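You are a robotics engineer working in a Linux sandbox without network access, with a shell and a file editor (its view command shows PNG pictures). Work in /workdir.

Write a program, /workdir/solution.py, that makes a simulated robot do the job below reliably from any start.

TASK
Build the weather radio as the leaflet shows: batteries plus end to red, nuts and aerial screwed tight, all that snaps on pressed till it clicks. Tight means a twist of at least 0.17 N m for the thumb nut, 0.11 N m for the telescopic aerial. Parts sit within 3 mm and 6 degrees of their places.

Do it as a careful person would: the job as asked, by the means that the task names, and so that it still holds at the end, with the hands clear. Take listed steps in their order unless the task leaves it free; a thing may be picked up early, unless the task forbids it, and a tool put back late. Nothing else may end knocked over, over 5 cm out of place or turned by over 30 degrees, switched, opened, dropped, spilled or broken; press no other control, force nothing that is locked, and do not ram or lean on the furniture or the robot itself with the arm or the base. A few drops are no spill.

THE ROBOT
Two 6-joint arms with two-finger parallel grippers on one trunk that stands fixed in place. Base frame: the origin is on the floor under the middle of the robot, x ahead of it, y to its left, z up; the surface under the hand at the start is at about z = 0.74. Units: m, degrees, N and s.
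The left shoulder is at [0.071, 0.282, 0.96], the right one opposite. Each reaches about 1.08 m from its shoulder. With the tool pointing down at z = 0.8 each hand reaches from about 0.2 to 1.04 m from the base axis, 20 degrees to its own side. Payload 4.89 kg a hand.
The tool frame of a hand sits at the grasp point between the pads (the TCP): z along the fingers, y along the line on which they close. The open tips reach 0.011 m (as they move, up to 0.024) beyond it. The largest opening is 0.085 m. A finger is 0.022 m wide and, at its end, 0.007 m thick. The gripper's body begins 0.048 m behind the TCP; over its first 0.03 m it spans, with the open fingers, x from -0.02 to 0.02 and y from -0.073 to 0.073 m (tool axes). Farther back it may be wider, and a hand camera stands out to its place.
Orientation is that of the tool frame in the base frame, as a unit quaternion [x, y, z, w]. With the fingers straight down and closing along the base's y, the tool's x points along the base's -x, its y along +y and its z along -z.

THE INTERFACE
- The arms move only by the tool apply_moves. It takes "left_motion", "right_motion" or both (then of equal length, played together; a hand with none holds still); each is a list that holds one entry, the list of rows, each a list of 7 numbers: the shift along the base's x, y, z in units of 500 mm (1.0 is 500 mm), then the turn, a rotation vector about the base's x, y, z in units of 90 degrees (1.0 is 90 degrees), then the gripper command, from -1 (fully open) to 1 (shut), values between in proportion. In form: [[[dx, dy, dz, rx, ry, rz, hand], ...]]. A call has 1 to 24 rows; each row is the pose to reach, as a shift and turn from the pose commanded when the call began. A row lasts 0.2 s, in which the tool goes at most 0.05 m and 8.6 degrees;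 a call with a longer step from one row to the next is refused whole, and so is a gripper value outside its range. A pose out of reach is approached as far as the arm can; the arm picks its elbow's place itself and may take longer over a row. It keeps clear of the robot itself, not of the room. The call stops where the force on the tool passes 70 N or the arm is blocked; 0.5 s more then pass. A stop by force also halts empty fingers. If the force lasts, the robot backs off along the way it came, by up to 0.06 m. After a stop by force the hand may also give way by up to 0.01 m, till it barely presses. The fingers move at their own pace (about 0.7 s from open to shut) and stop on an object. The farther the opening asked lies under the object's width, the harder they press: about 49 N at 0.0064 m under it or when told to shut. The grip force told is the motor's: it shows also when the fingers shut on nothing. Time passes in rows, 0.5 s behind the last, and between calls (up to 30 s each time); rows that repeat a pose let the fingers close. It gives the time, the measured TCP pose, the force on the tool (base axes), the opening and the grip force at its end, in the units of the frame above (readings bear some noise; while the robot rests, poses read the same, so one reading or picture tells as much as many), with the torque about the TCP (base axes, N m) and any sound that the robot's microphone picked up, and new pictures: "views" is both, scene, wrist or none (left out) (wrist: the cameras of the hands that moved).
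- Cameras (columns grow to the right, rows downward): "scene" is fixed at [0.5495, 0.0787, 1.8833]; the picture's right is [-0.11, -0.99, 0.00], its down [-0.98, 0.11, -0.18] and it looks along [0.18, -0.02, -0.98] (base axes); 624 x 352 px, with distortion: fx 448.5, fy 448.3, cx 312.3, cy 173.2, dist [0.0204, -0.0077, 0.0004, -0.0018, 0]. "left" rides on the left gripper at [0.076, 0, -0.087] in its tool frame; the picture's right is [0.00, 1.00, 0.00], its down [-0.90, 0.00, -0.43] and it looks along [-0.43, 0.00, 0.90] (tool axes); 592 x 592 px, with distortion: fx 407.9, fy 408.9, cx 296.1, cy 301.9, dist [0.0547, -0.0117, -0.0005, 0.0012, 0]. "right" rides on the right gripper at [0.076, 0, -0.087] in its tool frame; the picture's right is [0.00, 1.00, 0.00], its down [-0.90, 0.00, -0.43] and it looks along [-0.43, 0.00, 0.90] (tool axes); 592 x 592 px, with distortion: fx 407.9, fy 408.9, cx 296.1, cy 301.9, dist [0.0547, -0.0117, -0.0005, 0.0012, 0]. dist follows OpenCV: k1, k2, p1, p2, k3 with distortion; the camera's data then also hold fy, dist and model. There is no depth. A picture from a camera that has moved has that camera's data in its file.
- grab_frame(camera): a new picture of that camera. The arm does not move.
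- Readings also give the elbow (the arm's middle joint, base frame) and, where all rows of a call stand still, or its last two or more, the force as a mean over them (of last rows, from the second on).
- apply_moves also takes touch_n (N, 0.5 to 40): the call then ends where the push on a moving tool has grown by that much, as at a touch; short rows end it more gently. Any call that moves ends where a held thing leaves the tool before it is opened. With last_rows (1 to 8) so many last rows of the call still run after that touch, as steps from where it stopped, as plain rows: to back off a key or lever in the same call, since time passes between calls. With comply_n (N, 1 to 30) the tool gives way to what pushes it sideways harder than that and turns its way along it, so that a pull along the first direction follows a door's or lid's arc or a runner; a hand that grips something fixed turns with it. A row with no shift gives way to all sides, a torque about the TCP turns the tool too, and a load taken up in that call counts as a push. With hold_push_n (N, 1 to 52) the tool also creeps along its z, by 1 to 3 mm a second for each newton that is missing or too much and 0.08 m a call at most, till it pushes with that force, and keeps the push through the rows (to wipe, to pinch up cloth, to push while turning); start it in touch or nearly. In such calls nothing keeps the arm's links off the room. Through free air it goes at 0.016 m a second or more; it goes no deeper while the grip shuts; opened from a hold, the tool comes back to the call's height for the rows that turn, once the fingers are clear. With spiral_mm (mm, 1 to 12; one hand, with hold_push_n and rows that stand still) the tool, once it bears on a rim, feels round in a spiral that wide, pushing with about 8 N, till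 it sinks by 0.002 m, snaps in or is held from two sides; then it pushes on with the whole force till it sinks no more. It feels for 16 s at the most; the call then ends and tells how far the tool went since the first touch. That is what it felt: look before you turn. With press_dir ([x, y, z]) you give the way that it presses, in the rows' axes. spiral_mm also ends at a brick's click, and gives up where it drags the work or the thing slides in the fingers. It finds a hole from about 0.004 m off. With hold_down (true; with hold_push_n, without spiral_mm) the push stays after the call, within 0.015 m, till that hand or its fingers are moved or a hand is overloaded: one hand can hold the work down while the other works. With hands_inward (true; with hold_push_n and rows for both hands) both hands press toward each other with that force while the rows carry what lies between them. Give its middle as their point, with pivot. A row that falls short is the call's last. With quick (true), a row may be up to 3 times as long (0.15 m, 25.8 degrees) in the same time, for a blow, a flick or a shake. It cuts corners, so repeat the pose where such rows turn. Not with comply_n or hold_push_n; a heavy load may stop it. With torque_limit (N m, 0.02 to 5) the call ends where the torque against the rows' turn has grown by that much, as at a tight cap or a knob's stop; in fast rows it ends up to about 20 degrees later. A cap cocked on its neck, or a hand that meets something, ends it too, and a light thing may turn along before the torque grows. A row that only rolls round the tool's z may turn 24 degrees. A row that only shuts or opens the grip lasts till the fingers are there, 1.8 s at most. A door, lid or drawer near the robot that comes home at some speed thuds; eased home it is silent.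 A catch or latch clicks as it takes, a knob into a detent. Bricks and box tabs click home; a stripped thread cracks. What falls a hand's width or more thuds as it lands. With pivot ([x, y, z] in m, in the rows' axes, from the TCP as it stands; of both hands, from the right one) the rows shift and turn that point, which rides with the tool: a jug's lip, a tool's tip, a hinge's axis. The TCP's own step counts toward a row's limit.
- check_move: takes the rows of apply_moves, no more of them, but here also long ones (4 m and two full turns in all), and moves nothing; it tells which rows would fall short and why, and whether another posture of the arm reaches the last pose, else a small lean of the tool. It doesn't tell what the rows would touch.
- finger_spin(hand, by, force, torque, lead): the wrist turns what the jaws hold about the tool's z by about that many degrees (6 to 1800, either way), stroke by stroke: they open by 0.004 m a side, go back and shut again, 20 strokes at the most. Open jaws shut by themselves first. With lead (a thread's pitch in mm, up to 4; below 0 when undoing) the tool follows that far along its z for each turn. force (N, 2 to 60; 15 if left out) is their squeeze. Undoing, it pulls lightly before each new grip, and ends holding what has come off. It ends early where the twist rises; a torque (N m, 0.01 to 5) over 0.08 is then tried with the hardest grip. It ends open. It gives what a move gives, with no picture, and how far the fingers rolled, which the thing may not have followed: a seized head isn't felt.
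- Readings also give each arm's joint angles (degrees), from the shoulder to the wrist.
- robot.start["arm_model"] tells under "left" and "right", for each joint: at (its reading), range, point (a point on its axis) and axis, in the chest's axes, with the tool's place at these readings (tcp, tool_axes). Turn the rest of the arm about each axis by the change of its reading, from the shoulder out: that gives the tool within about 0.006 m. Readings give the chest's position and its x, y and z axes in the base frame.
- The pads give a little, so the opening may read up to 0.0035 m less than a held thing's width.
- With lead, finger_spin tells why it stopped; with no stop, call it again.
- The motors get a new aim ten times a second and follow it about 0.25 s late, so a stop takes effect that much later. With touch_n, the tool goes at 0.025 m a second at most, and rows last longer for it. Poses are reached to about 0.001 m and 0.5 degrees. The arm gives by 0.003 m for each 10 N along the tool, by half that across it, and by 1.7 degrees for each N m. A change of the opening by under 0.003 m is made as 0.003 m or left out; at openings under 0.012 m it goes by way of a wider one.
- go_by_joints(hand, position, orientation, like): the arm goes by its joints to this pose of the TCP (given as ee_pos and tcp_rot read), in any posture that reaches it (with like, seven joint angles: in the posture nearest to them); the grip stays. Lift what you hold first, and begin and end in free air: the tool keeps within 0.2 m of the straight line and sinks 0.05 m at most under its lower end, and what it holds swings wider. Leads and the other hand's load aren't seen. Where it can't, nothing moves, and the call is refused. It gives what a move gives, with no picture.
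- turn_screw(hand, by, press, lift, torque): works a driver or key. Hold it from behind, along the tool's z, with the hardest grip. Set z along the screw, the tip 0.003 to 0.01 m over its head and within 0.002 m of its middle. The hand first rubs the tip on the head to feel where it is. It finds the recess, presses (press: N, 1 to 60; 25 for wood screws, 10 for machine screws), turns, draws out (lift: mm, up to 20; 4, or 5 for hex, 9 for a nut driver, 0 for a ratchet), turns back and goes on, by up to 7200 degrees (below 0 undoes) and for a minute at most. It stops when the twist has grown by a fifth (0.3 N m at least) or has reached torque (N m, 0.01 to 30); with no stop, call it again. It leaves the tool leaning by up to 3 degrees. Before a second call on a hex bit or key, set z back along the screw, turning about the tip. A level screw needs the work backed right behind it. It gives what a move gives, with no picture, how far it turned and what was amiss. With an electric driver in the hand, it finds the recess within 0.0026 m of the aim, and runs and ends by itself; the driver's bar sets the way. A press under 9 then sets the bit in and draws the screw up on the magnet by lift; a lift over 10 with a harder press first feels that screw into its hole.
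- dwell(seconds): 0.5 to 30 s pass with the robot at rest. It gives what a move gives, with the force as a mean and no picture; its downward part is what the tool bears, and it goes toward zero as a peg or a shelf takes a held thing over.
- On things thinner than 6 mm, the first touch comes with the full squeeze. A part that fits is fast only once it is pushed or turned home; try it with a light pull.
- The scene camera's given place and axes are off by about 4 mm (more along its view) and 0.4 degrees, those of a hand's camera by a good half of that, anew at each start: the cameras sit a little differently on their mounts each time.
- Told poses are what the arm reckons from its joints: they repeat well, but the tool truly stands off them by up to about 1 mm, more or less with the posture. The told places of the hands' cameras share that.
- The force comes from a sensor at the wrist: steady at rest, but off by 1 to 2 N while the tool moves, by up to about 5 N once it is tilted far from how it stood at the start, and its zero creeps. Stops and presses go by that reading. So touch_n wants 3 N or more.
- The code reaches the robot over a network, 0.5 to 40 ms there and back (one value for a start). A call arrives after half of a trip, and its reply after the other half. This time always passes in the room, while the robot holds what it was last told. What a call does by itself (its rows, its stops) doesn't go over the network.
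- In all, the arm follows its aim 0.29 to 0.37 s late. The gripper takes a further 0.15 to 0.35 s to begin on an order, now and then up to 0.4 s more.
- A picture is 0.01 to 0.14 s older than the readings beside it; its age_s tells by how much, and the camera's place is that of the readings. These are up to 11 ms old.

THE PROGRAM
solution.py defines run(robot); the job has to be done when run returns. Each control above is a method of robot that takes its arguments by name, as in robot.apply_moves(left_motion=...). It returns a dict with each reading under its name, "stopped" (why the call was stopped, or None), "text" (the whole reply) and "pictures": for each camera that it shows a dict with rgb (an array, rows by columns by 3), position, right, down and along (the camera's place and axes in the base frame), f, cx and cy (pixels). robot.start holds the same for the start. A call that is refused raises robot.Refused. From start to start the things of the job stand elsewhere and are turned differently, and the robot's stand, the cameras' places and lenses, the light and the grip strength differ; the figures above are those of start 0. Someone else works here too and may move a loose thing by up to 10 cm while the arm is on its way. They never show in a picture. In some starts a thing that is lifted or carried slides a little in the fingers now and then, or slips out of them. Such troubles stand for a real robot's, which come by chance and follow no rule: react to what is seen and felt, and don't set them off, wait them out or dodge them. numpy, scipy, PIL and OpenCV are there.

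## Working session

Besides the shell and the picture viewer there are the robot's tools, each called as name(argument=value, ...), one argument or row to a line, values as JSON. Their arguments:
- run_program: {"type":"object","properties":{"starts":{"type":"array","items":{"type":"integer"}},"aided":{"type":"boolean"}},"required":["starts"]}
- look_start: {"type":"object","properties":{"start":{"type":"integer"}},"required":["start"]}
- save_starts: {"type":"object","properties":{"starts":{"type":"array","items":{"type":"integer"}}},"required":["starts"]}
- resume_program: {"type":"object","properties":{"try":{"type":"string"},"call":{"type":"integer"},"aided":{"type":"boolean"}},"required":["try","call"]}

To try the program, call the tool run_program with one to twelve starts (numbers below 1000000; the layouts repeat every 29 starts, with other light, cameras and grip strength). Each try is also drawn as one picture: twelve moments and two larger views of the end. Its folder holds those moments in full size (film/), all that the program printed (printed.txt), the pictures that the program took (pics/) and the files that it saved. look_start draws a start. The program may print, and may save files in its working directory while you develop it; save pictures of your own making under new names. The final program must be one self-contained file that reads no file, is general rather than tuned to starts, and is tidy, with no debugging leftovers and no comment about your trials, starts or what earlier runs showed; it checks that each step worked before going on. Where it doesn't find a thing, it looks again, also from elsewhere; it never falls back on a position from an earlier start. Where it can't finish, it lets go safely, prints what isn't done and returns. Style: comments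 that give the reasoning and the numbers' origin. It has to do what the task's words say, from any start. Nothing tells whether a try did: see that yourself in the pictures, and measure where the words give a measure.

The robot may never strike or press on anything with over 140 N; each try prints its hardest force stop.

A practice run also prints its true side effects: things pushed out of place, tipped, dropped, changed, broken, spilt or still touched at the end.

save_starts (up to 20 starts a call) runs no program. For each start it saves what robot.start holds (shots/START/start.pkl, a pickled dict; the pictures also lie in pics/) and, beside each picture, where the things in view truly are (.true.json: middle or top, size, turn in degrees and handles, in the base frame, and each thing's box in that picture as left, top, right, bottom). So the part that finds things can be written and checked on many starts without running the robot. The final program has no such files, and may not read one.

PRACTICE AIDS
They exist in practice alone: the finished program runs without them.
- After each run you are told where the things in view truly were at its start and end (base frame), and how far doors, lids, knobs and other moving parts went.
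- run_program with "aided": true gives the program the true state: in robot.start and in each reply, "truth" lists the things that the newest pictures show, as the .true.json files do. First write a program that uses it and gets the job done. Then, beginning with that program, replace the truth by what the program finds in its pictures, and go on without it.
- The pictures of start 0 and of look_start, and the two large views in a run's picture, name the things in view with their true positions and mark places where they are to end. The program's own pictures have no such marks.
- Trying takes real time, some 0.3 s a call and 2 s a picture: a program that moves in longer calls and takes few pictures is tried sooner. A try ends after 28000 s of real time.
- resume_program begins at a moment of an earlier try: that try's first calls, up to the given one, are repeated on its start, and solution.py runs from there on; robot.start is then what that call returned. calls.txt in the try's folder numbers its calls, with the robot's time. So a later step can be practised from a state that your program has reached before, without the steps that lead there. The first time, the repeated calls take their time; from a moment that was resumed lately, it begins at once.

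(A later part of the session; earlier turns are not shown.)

```bash
cd /workdir; ls; wc -l src/*.py; ls dev; diff -r src dev/src_bak3 && echo same
```

```text
dev
pics
runs
shots
solution.py
src
start0
    72 src/a_head.py
   132 src/b_shape.py
   240 src/c_view.py
    63 src/d_parts.py
   188 src/e_arm.py
   161 src/f_kinds.py
   124 src/g_find.py
   137 src/h_bench.py
   164 src/i_plan.py
   251 src/j_eyes.py
   357 src/k_job.py
  1889 total
G0.pkl
L.sh
M0.pkl
M1.pkl
R.py
S.sh
a1.py
a2.py
a3.py
a4.py
ba.py
ba2.py
base.py
ch.pkl
crop.py
data.py
e.py
e1.py
e10.py
e2.py
e3.py
e4.py
e5.py
e6.py
e7.py
e8.py
e9.py
ed.py
edit1.py
edit2.py
edit3.py
geo.py
lib.py
m.png
m1.png
mk.py
mont.py
mos.py
ortho.py
p1.py
p2.py
p3.py
p4.py
p5.py
p6.py
q1.py
q2.py
q3.py
q4.py
q5.py
q6.py
q7.py
q8.py
q9.py
rows.pkl
s1.py
s2.py
s3.py
s4.py
s5.py
s6.py
s7.py
s8.py
shapes0.py
side.py
sol_keep.py
src_bak1
src_bak2
src_bak3
stats.py
t1.py
t2.py
t3.py
t4.py
t5.py
t6.py
tail.py
truth.pkl
v.py
x.py
z1.py
z2.py
z3.py
z4.py
z5.py
z6.py
z7.py
same
```

```bash
cd /workdir; cat src/a_head.py src/b_shape.py src/c_view.py
```

```text
"""Builds the weather radio of the leaflet with two arms and their hand cameras."""
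import collections
import functools
import itertools
import re

import cv2
import numpy as np
from scipy import ndimage
from scipy.sparse import csgraph
from scipy.spatial.transform import Rotation

MM = 0.001
TABLE = 0.74                                  # height of the work top, from the robot's description
X, Y, Z = np.eye(3)


# ---------------------------------------------------------------------------------------------
# Poses: 4 x 4 matrices, metres
# ---------------------------------------------------------------------------------------------

def pose(at=(0, 0, 0), turn=None):
    T = np.eye(4)
    T[:3, 3] = at
    if turn is not None:
        T[:3, :3] = turn
    return T


def spin(axis, degrees):
    """A turn about an axis through the origin."""
    return pose(turn=Rotation.from_rotvec(np.radians(degrees) * np.asarray(axis, float)).as_matrix())


def inverse(T):
    return pose(-T[:3, :3].T @ T[:3, 3], T[:3, :3].T)


def carry(T, points):
    return np.asarray(points) @ T[:3, :3].T + T[:3, 3]


def unit(v):
    return v / np.maximum(np.linalg.norm(v, axis=-1, keepdims=True), 1e-12)


def twisted(T, twist, about):
    """T shifted by twist[:3] and turned by the rotation vector twist[3:] about a point."""
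    return pose(about + twist[:3], Rotation.from_rotvec(twist[3:]).as_matrix()) @ pose(-about) @ T


def turn_between(A, B):
    """The rotation vector, in base axes and degrees, that takes pose A to pose B."""
    return Rotation.from_matrix(B[:3, :3] @ A[:3, :3].T).as_rotvec(degrees=True)


def angle(a, b):
    return np.degrees(np.arccos(np.clip(unit(a) @ unit(b), -1, 1)))


def raised(T, height):
    return pose(height * Z) @ T


def backed(T, distance):
    """A tool pose drawn back along its fingers."""
    return T @ pose(-distance * Z)


def mm(*at):
    return pose(np.multiply(at, MM))


# ---------------------------------------------------------------------------------------------
# Shapes: unions of boxes and upright cylinders, given in mm
# ---------------------------------------------------------------------------------------------

# A tone is the log of brightness, of red over green and of yellow over blue, each relative to the work
# top beside it; that takes out the light and the camera's cast. Listed: the usual tone and its spread.
TONE = np.float32([[1 / 3, 1 / 3, 1 / 3], [1, -1, 0], [0.5, 0.5, -1]])
COLOURS = {
    'top': (-0.03, 0.01, 0.01, 0.25, 0.06, 0.08), 'hole': (-0.7, 0, 0, 0.5, 0.3, 0.3),
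    'black': (-1.05, -0.04, -0.12, 0.35, 0.12, 0.2), 'grey': (0.04, -0.05, -0.14, 0.15, 0.04, 0.06),
    'steel': (-0.12, -0.04, -0.11, 0.5, 0.07, 0.1), 'white': (0.25, -0.03, -0.1, 0.2, 0.05, 0.08),
    'cream': (0.18, -0.03, -0.06, 0.12, 0.04, 0.05), 'wood': (-0.12, 0.2, 0.42, 0.25, 0.07, 0.12),
    'orange': (-0.55, 0.68, 0.75, 0.45, 0.17, 0.27), 'red': (-0.9, 1.2, 0.7, 0.45, 0.28, 0.25),
    'yellow': (-0.35, 0.18, 1.05, 0.35, 0.12, 0.35), 'brass': (-0.5, 0.18, 0.95, 0.55, 0.12, 0.35),
    'copper': (-0.75, 0.55, 0.98, 0.5, 0.17, 0.35), 'green': (-0.9, -0.48, -0.05, 0.35, 0.22, 0.12),
    'teal': (-0.42, -0.62, -0.47, 0.35, 0.17, 0.14), 'blue': (-0.55, -0.34, -0.6, 0.35, 0.15, 0.2),
    'purple': (-0.45, 0.15, -0.48, 0.5, 0.15, 0.22), 'glass': (0.25, -0.04, -0.08, 0.14, 0.04, 0.06),
    'chrome': (-0.3, -0.03, -0.08, 0.7, 0.08, 0.12),
}
TINT = {name: i for i, name in enumerate(COLOURS)}
TONES, SPREADS = np.hsplit(np.float32(list(COLOURS.values())), 2)
PALETTE = np.exp(TONES @ np.linalg.inv(TONE).T)[:, None].repeat(2, 1)
PALETTE[TINT['chrome']] *= [[0.65], [1.9]]    # a mirror may be dark or bright; other colours have one shade


def box(x, y, z0, z1, length, width, colour):
    return x, y, (z0 + z1) / 2, length / 2, width / 2, (z1 - z0) / 2, -1, TINT[colour]


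def disc(x, y, z0, z1, radius, colour, bore=0):
    return x, y, (z0 + z1) / 2, radius, radius, (z1 - z0) / 2, bore, TINT[colour]


class Shape:
    def __init__(self, *solids, spacing=1.5):
        self.solids = table = np.array(solids, float)
        self.centre, self.half = table[:, :3] * MM, table[:, 3:6] * MM
        self.round, self.bore = table[:, 6] >= 0, np.maximum(table[:, 6], 0) * MM
        self.tint = table[:, 7].astype(int)
        self.low, self.high = (self.centre - self.half).min(0), (self.centre + self.half).max(0)
        self.middle, self.radius = (self.low + self.high) / 2, np.linalg.norm(self.high - self.low) / 2
        ring = np.array([(np.cos(a), np.sin(a), end) for a in np.arange(12) * np.pi / 6 for end in (-1, 1)])
        self.corners = self.centre[:, None] + self.half[:, None] * np.where(
            self.round[:, None, None], ring, np.sign(ring + 1e-9))
        self.spacing = spacing * MM
        self._sample_edges()

    def joined(self, other, shift):
        """This shape and another one, shifted against it, as one."""
        return Shape(*self.solids, *(other.solids + np.r_[shift / MM, np.zeros(5)]), spacing=self.spacing / MM)

    def _steps(self, half):
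        n = int(2 * half / self.spacing)
        return (np.arange(n) + 0.5) / max(n, 1) * 2 - 1

    def _sample_edges(self):
        """Edge samples as rows (solid, offset in half sizes, direction), and those on cylinder flanks."""
        rims, flanks = [], []
        for i, half in enumerate(self.half):
            if self.round[i]:
                for size in {1.0, self.bore[i] / half[0]} - {0.0}:
                    a = np.pi * self._steps(np.pi * half[0] * size)
                    rims += [(i, size * c, size * s, end, -s, c, 0)
                             for c, s in zip(np.cos(a), np.sin(a)) for end in (-1, 1)]
                flanks += [(i, side, t) for side in (-1, 1) for t in self._steps(half[2])]
            else:
                for k, a, b in itertools.product(range(3), (-1, 1), (-1, 1)):
                    rims += [(i, *np.roll((t, a, b), k), *np.eye(3)[k]) for t in self._steps(half[k])]
        self.rims, self.flanks = np.array(rims).reshape(-1, 7), np.array(flanks).reshape(-1, 3)

    def edges(self, eye):
        """Points, directions and solids of all that can show as an edge from the eye (own frame)."""
        i, j = self.rims[:, 0].astype(int), self.flanks[:, 0].astype(int)
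        towards = (eye - self.centre[j]) * (1, 1, 0)
        near = np.minimum(self.half[j, :1] / np.maximum(np.linalg.norm(towards, axis=1, keepdims=True), 1e-9), 1)
        towards = unit(towards)
        grazing = near * towards + np.sqrt(1 - near ** 2) * np.cross(Z, towards) * self.flanks[:, 1:2]
        grazing[:, 2] = self.flanks[:, 2]
        solid = np.r_[i, j]
        return (self.centre[solid] + self.half[solid] * np.r_[self.rims[:, 1:4], grazing],
                np.r_[self.rims[:, 4:], np.tile(Z, (len(j), 1))], solid)

    def cast(self, eye, rays):
        """For unit rays from the eye (own frame): distance to the first solid (inf if none), and which."""
        depth, first = np.full(len(rays), np.inf), np.zeros(len(rays), int)
        to_middle = self.middle - eye
        close = np.flatnonzero(to_middle @ to_middle - (rays @ to_middle) ** 2 < self.radius ** 2)
        if not len(close):
            return depth, first
        d = rays[close].astype(np.float32)
        d[d == 0] = 1e-9
        o, half = (eye - self.centre).astype(np.float32), self.half.astype(np.float32)
        enter, leave = np.float32(0), np.float32(np.inf)
        for k in range(3):
            mid, span = -o[:, k] / d[:, k:k + 1], half[:, k] / np.abs(d[:, k:k + 1])
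            enter, leave = np.maximum(enter, mid - span), np.minimum(leave, mid + span)
        c = self.round
        flat = (d[:, :2] ** 2).sum(1, keepdims=True)
        mid = -(d[:, :2] @ o[c, :2].T) / flat
        miss = (d[:, :1] * o[c, 1] - d[:, 1:2] * o[c, 0]) ** 2 / flat
        outer, inner = (np.sqrt(np.maximum(r ** 2 - miss, 0) / flat) for r in (half[c, 0], self.bore[c]))
        t = np.maximum(enter[:, c], mid - outer)
        enter[:, c] = np.where(np.abs(t - mid) < inner, mid + inner, t)
        leave[:, c] = np.minimum(leave[:, c], mid + outer)
        enter[enter >= leave] = np.inf
        depth[close], first[close] = enter.min(1), enter.argmin(1)
        return depth, first

    def block(self):
        """Points that fill the box around the shape, at most 2 cm apart."""
        sides = [np.linspace(low, high, int((high - low) / 0.02) + 2) for low, high in zip(self.low, self.high)]
        return np.array(list(itertools.product(*sides)))

    def wire(self):
        """Up to 300 points along its edges."""
        rims = self.rims[::len(self.rims) // 300 + 1]
        return self.centre[rims[:, 0].astype(int)] + self.half[rims[:, 0].astype(int)] * rims[:, 1:4]

    def distance(self, points):
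        """Distance of points (own frame) from the shape; negative inside."""
        q = np.abs(points[:, None] - self.centre)
        across = np.hypot(q[:, self.round, 0], q[:, self.round, 1])
        q -= self.half
        ring = self.bore[self.round] > 0
        q[:, self.round, 0] = np.maximum(across - self.half[self.round, 0],
                                         np.where(ring, self.bore[self.round] - across, -1))
        q[:, self.round, 1] = -1
        return (np.linalg.norm(np.maximum(q, 0), axis=2) + np.minimum(q.max(2), 0)).min(1)


# ---------------------------------------------------------------------------------------------
# Pictures, and fitting shapes to their edges
# ---------------------------------------------------------------------------------------------

# Edges are sought in brightness and two colour differences. Brightness counts less, as shadows change it.
CONTRAST = np.array([[0.2, 0.2, 0.2], [1.0, -1.0, 0.0], [0.4, 0.4, -0.8]])


def tones(rgb):
    return cv2.transform(cv2.log(rgb + 8), TONE)          # the 8 keeps the grain of dark pixels in bounds


class View:
    """An undistorted picture of a hand camera, with the camera's pose and its own fingers masked."""

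    def __init__(self, picture, arm, bench):
        self.arm, self.bench = arm, bench
        self.K = np.array([[picture['f'], 0, picture['cx']], [0, picture['fy'], picture['cy']], [0, 0, 1]])
        rows, columns = picture['rgb'].shape[:2]
        u, v = cv2.initUndistortRectifyMap(self.K, np.asarray(picture['dist'], float), None, self.K,
                                           (columns, rows), cv2.CV_32F)
        rgb = cv2.remap(np.float32(picture['rgb']), u, v, cv2.INTER_LINEAR, borderMode=cv2.BORDER_REPLICATE)
        self.rgb = cv2.GaussianBlur(rgb, (0, 0), 0.7)
        axes = Rotation.from_matrix(np.c_[picture['right'], picture['down'], picture['along']])
        self.told = pose(picture['position'], axes.as_matrix())
        self.T = self.told @ arm.mount_error
        self.hidden = (u < 0) | (v < 0) | (u > columns - 1) | (v > rows - 1)
        fingers = np.uint8(self.painted([(finger_shape(arm.opening), arm.T)]) != TINT['top'])
        self.hidden |= cv2.dilate(fingers, np.ones((7, 7), np.uint8)) > 0

    def painted(self, bodies):
        """A rough picture of the bodies on the top, as colour numbers; higher solids cover lower ones."""
        picture = np.full(self.rgb.shape[:2], TINT['top'], np.uint8)
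        solids = [solid for shape, T in bodies for solid in zip(carry(T, shape.corners), shape.tint)]
        for corners, tint in sorted(solids, key=lambda solid: solid[0][:, 2].max()):
            outline = np.int32(np.round(np.clip(self.project(corners), -9999, 9999)))
            cv2.fillConvexPoly(picture, cv2.convexHull(outline), int(tint))
        return picture

    def patches(self):
        """The smooth patches as (mask of every second pixel, colour), the widest first. Shadows are soft and
        change the tone by some 0.005 a pixel, while the faintest rim of a thing makes 0.03."""
        soft = tones(cv2.GaussianBlur(self.rgb, (0, 0), 1))
        slope = sum((cv2.Sobel(soft, cv2.CV_32F, *way) ** 2).sum(2) for way in ((0, 1), (1, 0))) ** 0.5 / 8
        smooth = cv2.morphologyEx(np.uint8((slope < 0.015) & ~self.hidden), cv2.MORPH_OPEN, np.ones((5, 5), np.uint8))
        _, labels, stats, _ = cv2.connectedComponentsWithStats(smooth, connectivity=4)
        area = stats[1:, cv2.CC_STAT_AREA]
        masks = [labels[::2, ::2] == 1 + i for i in np.argsort(-area)[:max(1, (area > 0.025 * labels.size).sum())]]
        return [(mask, np.median(self.rgb[::2, ::2][mask], 0)) for mask in masks if mask.any()]

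    def plain(self):
        """Every second pixel that looks like the bare top: wide smooth patches of its hue, lit or shaded.
        The grey side of the leaflet's stand is bluer by 0.1 or more."""
        plain = np.zeros_like(self.hidden[::2, ::2])
        for rank, (mask, colour) in enumerate(self.patches):
            bright, red, yellow = TONE @ np.log((colour + 8) / (self.arm.top_colour + 8))
            plain |= mask & (-0.6 < bright < (0.08 if rank else 0.25) and abs(red) < 0.08 and -0.08 < yellow < 0.14)
        return plain

    def on_top(self):
        """Every second pixel that looks at the top rather than past its edges."""
        pixels = 2 * np.indices(self.plain.shape)[::-1].reshape(2, -1).T
        x, y, _ = self.on_level(pixels, TABLE).T
        return ((x > self.bench.low[0] + 0.005) & (y < self.bench.high[1] - 0.005)).reshape(self.plain.shape)

    @property
    def bare(self):
        return self.plain & self.on_top

    def tone(self):
        """The tone of every second pixel; the bare top close by tells the light best."""
        tone = tones(self.rgb)[::2, ::2] - tones(self.arm.top_colour[None, None])
        bare = np.float32(self.bare[..., None])
        light = cv2.blur(cv2.blur(np.dstack([tone * bare, bare]), (35, 35)), (35, 35))
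        return tone - light[..., :3] / (light[..., 3:] + 0.01)

    def likeness(self, tint):
        """How well every second pixel goes with a colour (or a picture of them), from 0 to 1."""
        off = (self.tone - TONES[tint]) / SPREADS[tint]
        return 1 / (1 + (np.einsum('ijk,ijk->ij', off, off) / 4) ** 2)

    def explained(self, bodies):
        """How far the bodies and the bare top account for every second pixel, from 0 to 1."""
        tint = self.painted(bodies)[::2, ::2]
        bare = cv2.dilate(np.uint8(self.bare), np.ones((5, 5), np.uint8)) > 0
        known = tint != TINT['top']
        return np.where(known | self.on_top, self.likeness(tint) * np.where(bare | known, 1, np.float32(0.15)), 0.8)

    def flattened(self, image, grid, z):
        """An image of every second pixel as it falls on a grid at a height; 0 where the view is hidden."""
        plane = self.K @ self.T[:3, :3].T @ np.c_[grid.cell * X, grid.cell * Y, np.r_[grid.origin, z] - self.eye]
        return cv2.warpPerspective(np.float32(image * ~self.hidden[::2, ::2]), plane * [[1], [1], [2]], grid.size,
                                   flags=cv2.INTER_LINEAR | cv2.WARP_INVERSE_MAP)

    @property
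    def eye(self):
        return self.T[:3, 3]

    def project(self, points):
        p = (np.asarray(points) - self.eye) @ self.T[:3, :3] @ self.K.T
        return p[..., :2] / np.maximum(p[..., 2:], 1e-3)

    def rays(self, pixels):
        return unit(np.c_[pixels, np.ones(len(pixels))] @ np.linalg.inv(self.K).T @ self.T[:3, :3].T)

    def on_level(self, pixels, z):
        rays = self.rays(np.reshape(pixels, (-1, 2)))
        return self.eye + rays * (z - self.eye[2]) / np.minimum(rays[:, 2:], -1e-3)

    def shows(self, pixels):
        rows, columns = self.hidden.shape
        u, v = np.moveaxis(np.round(np.clip(pixels, -1, 9999)).astype(int), -1, 0)
        inside = (u > 3) & (v > 3) & (u < columns - 4) & (v < rows - 4)
        return inside & ~self.hidden[v * inside, u * inside]

    def sample(self, pixels):
        grid = np.float32(pixels).reshape(len(pixels), -1, 2)
        rgb = cv2.remap(self.rgb, grid, None, cv2.INTER_LINEAR, borderMode=cv2.BORDER_REPLICATE)
        return rgb.reshape(*pixels.shape[:-1], 3) / self.arm.top_colour


def cast(bodies, eye, rays):
    """What rays meet first among bodies, (shape, pose) each: distance, body (-1: none) and colour."""
    depth, body = np.full(len(rays), np.inf), np.full(len(rays), -1)
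    tint = np.full(len(rays), TINT['top'])
    for i, (shape, T) in enumerate(bodies):
        d, solid = shape.cast(carry(inverse(T), eye), rays @ T[:3, :3])
        nearer = d < depth
        depth[nearer], body[nearer], tint[nearer] = d[nearer], i, shape.tint[solid[nearer]]
    return depth, body, tint


class Outline:
    """The edges of a shape that a view should show: those with another colour on either side."""

    def __init__(self, view, shape, T, others=(), most=500):
        self.view = view
        points, along, solid = shape.edges(carry(inverse(T), view.eye))
        bodies = [(shape, T), *others]
        index = np.flatnonzero(view.shows(view.project(carry(T, points))))
        index = index[::len(index) // (8 * most) + 1]
        offset = carry(T, points[index]) - view.eye
        index = index[cast(bodies, view.eye, unit(offset))[0] > np.linalg.norm(offset, axis=1) - 0.4 * MM]
        pixel = view.project(carry(T, points[index]))
        normal = unit(view.project(carry(T, points[index] + 1e-4 * along[index])) - pixel)[:, ::-1] * (1, -1)
        ahead, behind = (cast(bodies, view.eye, view.rays(pixel + side * normal))[2] for side in (1.2, -1.2))
        own = shape.tint[solid[index]]
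        keep = np.flatnonzero((ahead != behind) & ((ahead == own) | (behind == own)))
        keep = keep[np.linspace(0, len(keep) - 1, min(len(keep), most)).astype(int)]
        self.index, self.points, self.normal = index[keep], points[index[keep]], normal[keep]
        self.steps = (PALETTE[ahead[keep]] - PALETTE[behind[keep]]) @ CONTRAST.T

    def match(self, T, reach):
        """Seeks each edge up to reach pixels aside: offsets in pixels and weights (0: not found)."""
        if not len(self.points):
            return np.zeros(0), np.zeros(0)
        s = np.arange(-reach - 2.0, reach + 3)
        line = self.view.project(carry(T, self.points))[:, None] + s[:, None] * self.normal[:, None]
        colour = self.view.sample(line) @ CONTRAST.T
        change = colour[:, 2:] - colour[:, :-2]
        n, rises = np.arange(len(line)), unit(self.steps) @ change.transpose(0, 2, 1)
        shade = rises.max(2).argmax(1)
        rise, step = rises[n, shade], self.steps[n, shade]
        # A change of another hue than expected is some other edge, and a nearer edge is the likelier one.
        likeness = np.maximum(rise, 0) / (np.linalg.norm(change, axis=2) + 1e-6)
        peak = (rise[:, 1:-1] >= rise[:, :-2]) & (rise[:, 1:-1] >= rise[:, 2:])
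        merit = (rise * likeness ** 2)[:, 1:-1] * peak * (1 - 0.5 * (s[2:-2] / reach) ** 2)
        k = merit.argmax(1)
        a, b, c = rise[n, k], rise[n, k + 1], rise[n, k + 2]
        offset = s[k + 2] + np.clip(0.5 * (a - c) / np.minimum(a - 2 * b + c, -1e-6), -0.5, 0.5)
        # A blurred edge makes about a third of its step within the 2 pixels compared.
        strength = merit[n, k] / (0.25 * np.linalg.norm(step, axis=1))
        weight = np.clip(strength, 0, 1) * np.clip(merit[n, k] / 0.05, 0, 1)
        return offset, weight * (strength > 0.25) * self.view.shows(line[:, [0, -1]]).all(1)

    def slopes(self, T, about):
        """How far each edge moves along its normal, in pixels, per twist of the shape about a point."""
        view, points = self.view, carry(T, self.points)
        depth = (points - view.eye) @ view.T[:3, 2]
        n = self.normal * np.diag(view.K)[:2]
        across = -(self.normal * (view.project(points) - view.K[:2, 2])).sum(1)
        g = np.c_[n, across] / depth[:, None] @ view.T[:3, :3].T
        return np.c_[g, np.cross(points - about, g)]


def robust(offset, weight, reach):
    """Cauchy weights whose scale shrinks with the search."""
    return weight / (1 + (offset / max(0.7, reach / 3)) ** 2)


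def fit(views, shape, T, leeway, others=(), reaches=(12, 8, 5, 3, 3), most=500, axes=np.eye(3)):
    """Moves a shape till its edges lie on those of the views. leeway: how far it is expected to be off,
    as a shift (m) and a turn (rad) along the axes. Returns the pose and the share of edges found, which is
    NaN if there are hardly any in view."""
    axes = np.kron(np.eye(2), axes)
    stiffness = axes / np.square(leeway) @ axes.T
    moved, share = np.zeros(6), 0.0
    for reach in reaches:
        outlines = [Outline(view, shape, T, others, most) for view in views]
        if sum(len(o.points) for o in outlines) < 12:
            return T, np.nan
        for _ in range(2):
            about = carry(T, shape.middle)
            offset, weight = map(np.concatenate, zip(*(o.match(T, reach) for o in outlines)))
            J = np.vstack([o.slopes(T, about) for o in outlines])
            w = robust(offset, weight, reach) / 10          # neighbouring samples err alike, some ten in a row
            twist = np.linalg.solve(J.T @ (J * w[:, None]) + stiffness, J.T @ (w * offset) - stiffness @ moved)
            T, moved = twisted(T, twist, about), moved + twist
            share = np.mean((weight > 0) * np.exp(-0.5 * ((offset - J @ twist) / 1.5) ** 2))
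    return T, share


def calibrate(views, arms, shape, T):
    """Finds how the hand cameras truly sit, from views of one shape that stands on the top. Returns its pose.
    The mounts are told to within some 3 mm and 0.3 degrees, which keeps the solution in bounds."""
    stiffness = 1 / np.square([0.02, 0.02, 1e-5, 1e-5, 1e-5, 0.1] + ([0.003] * 3 + [0.005] * 3) * len(arms))
    moved = np.zeros(len(stiffness))
    for reach in (10, 7, 5, 3, 3):
        normal, pull = np.diag(stiffness), -stiffness * moved
        for view in views:
            outline = Outline(view, shape, T, most=800)
            offset, weight = outline.match(T, reach)
            J, first = np.zeros((len(offset), len(moved))), 6 + 6 * arms.index(view.arm)
            J[:, :6] = outline.slopes(T, T[:3, 3])
            J[:, first:first + 6] = -outline.slopes(T, view.eye) @ np.kron(np.eye(2), view.T[:3, :3])
            w = robust(offset, weight, reach) / 10
            normal, pull = normal + J.T @ (J * w[:, None]), pull + J.T @ (w * offset)
        step = np.linalg.solve(normal, pull)
        moved += step
        T = twisted(T, step[:6], T[:3, 3])
        for arm, twist in zip(arms, step[6:].reshape(-1, 6)):
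            arm.mount_error = arm.mount_error @ twisted(np.eye(4), twist, np.zeros(3))
        for view in views:
            view.T = view.told @ view.arm.mount_error
    return T
```

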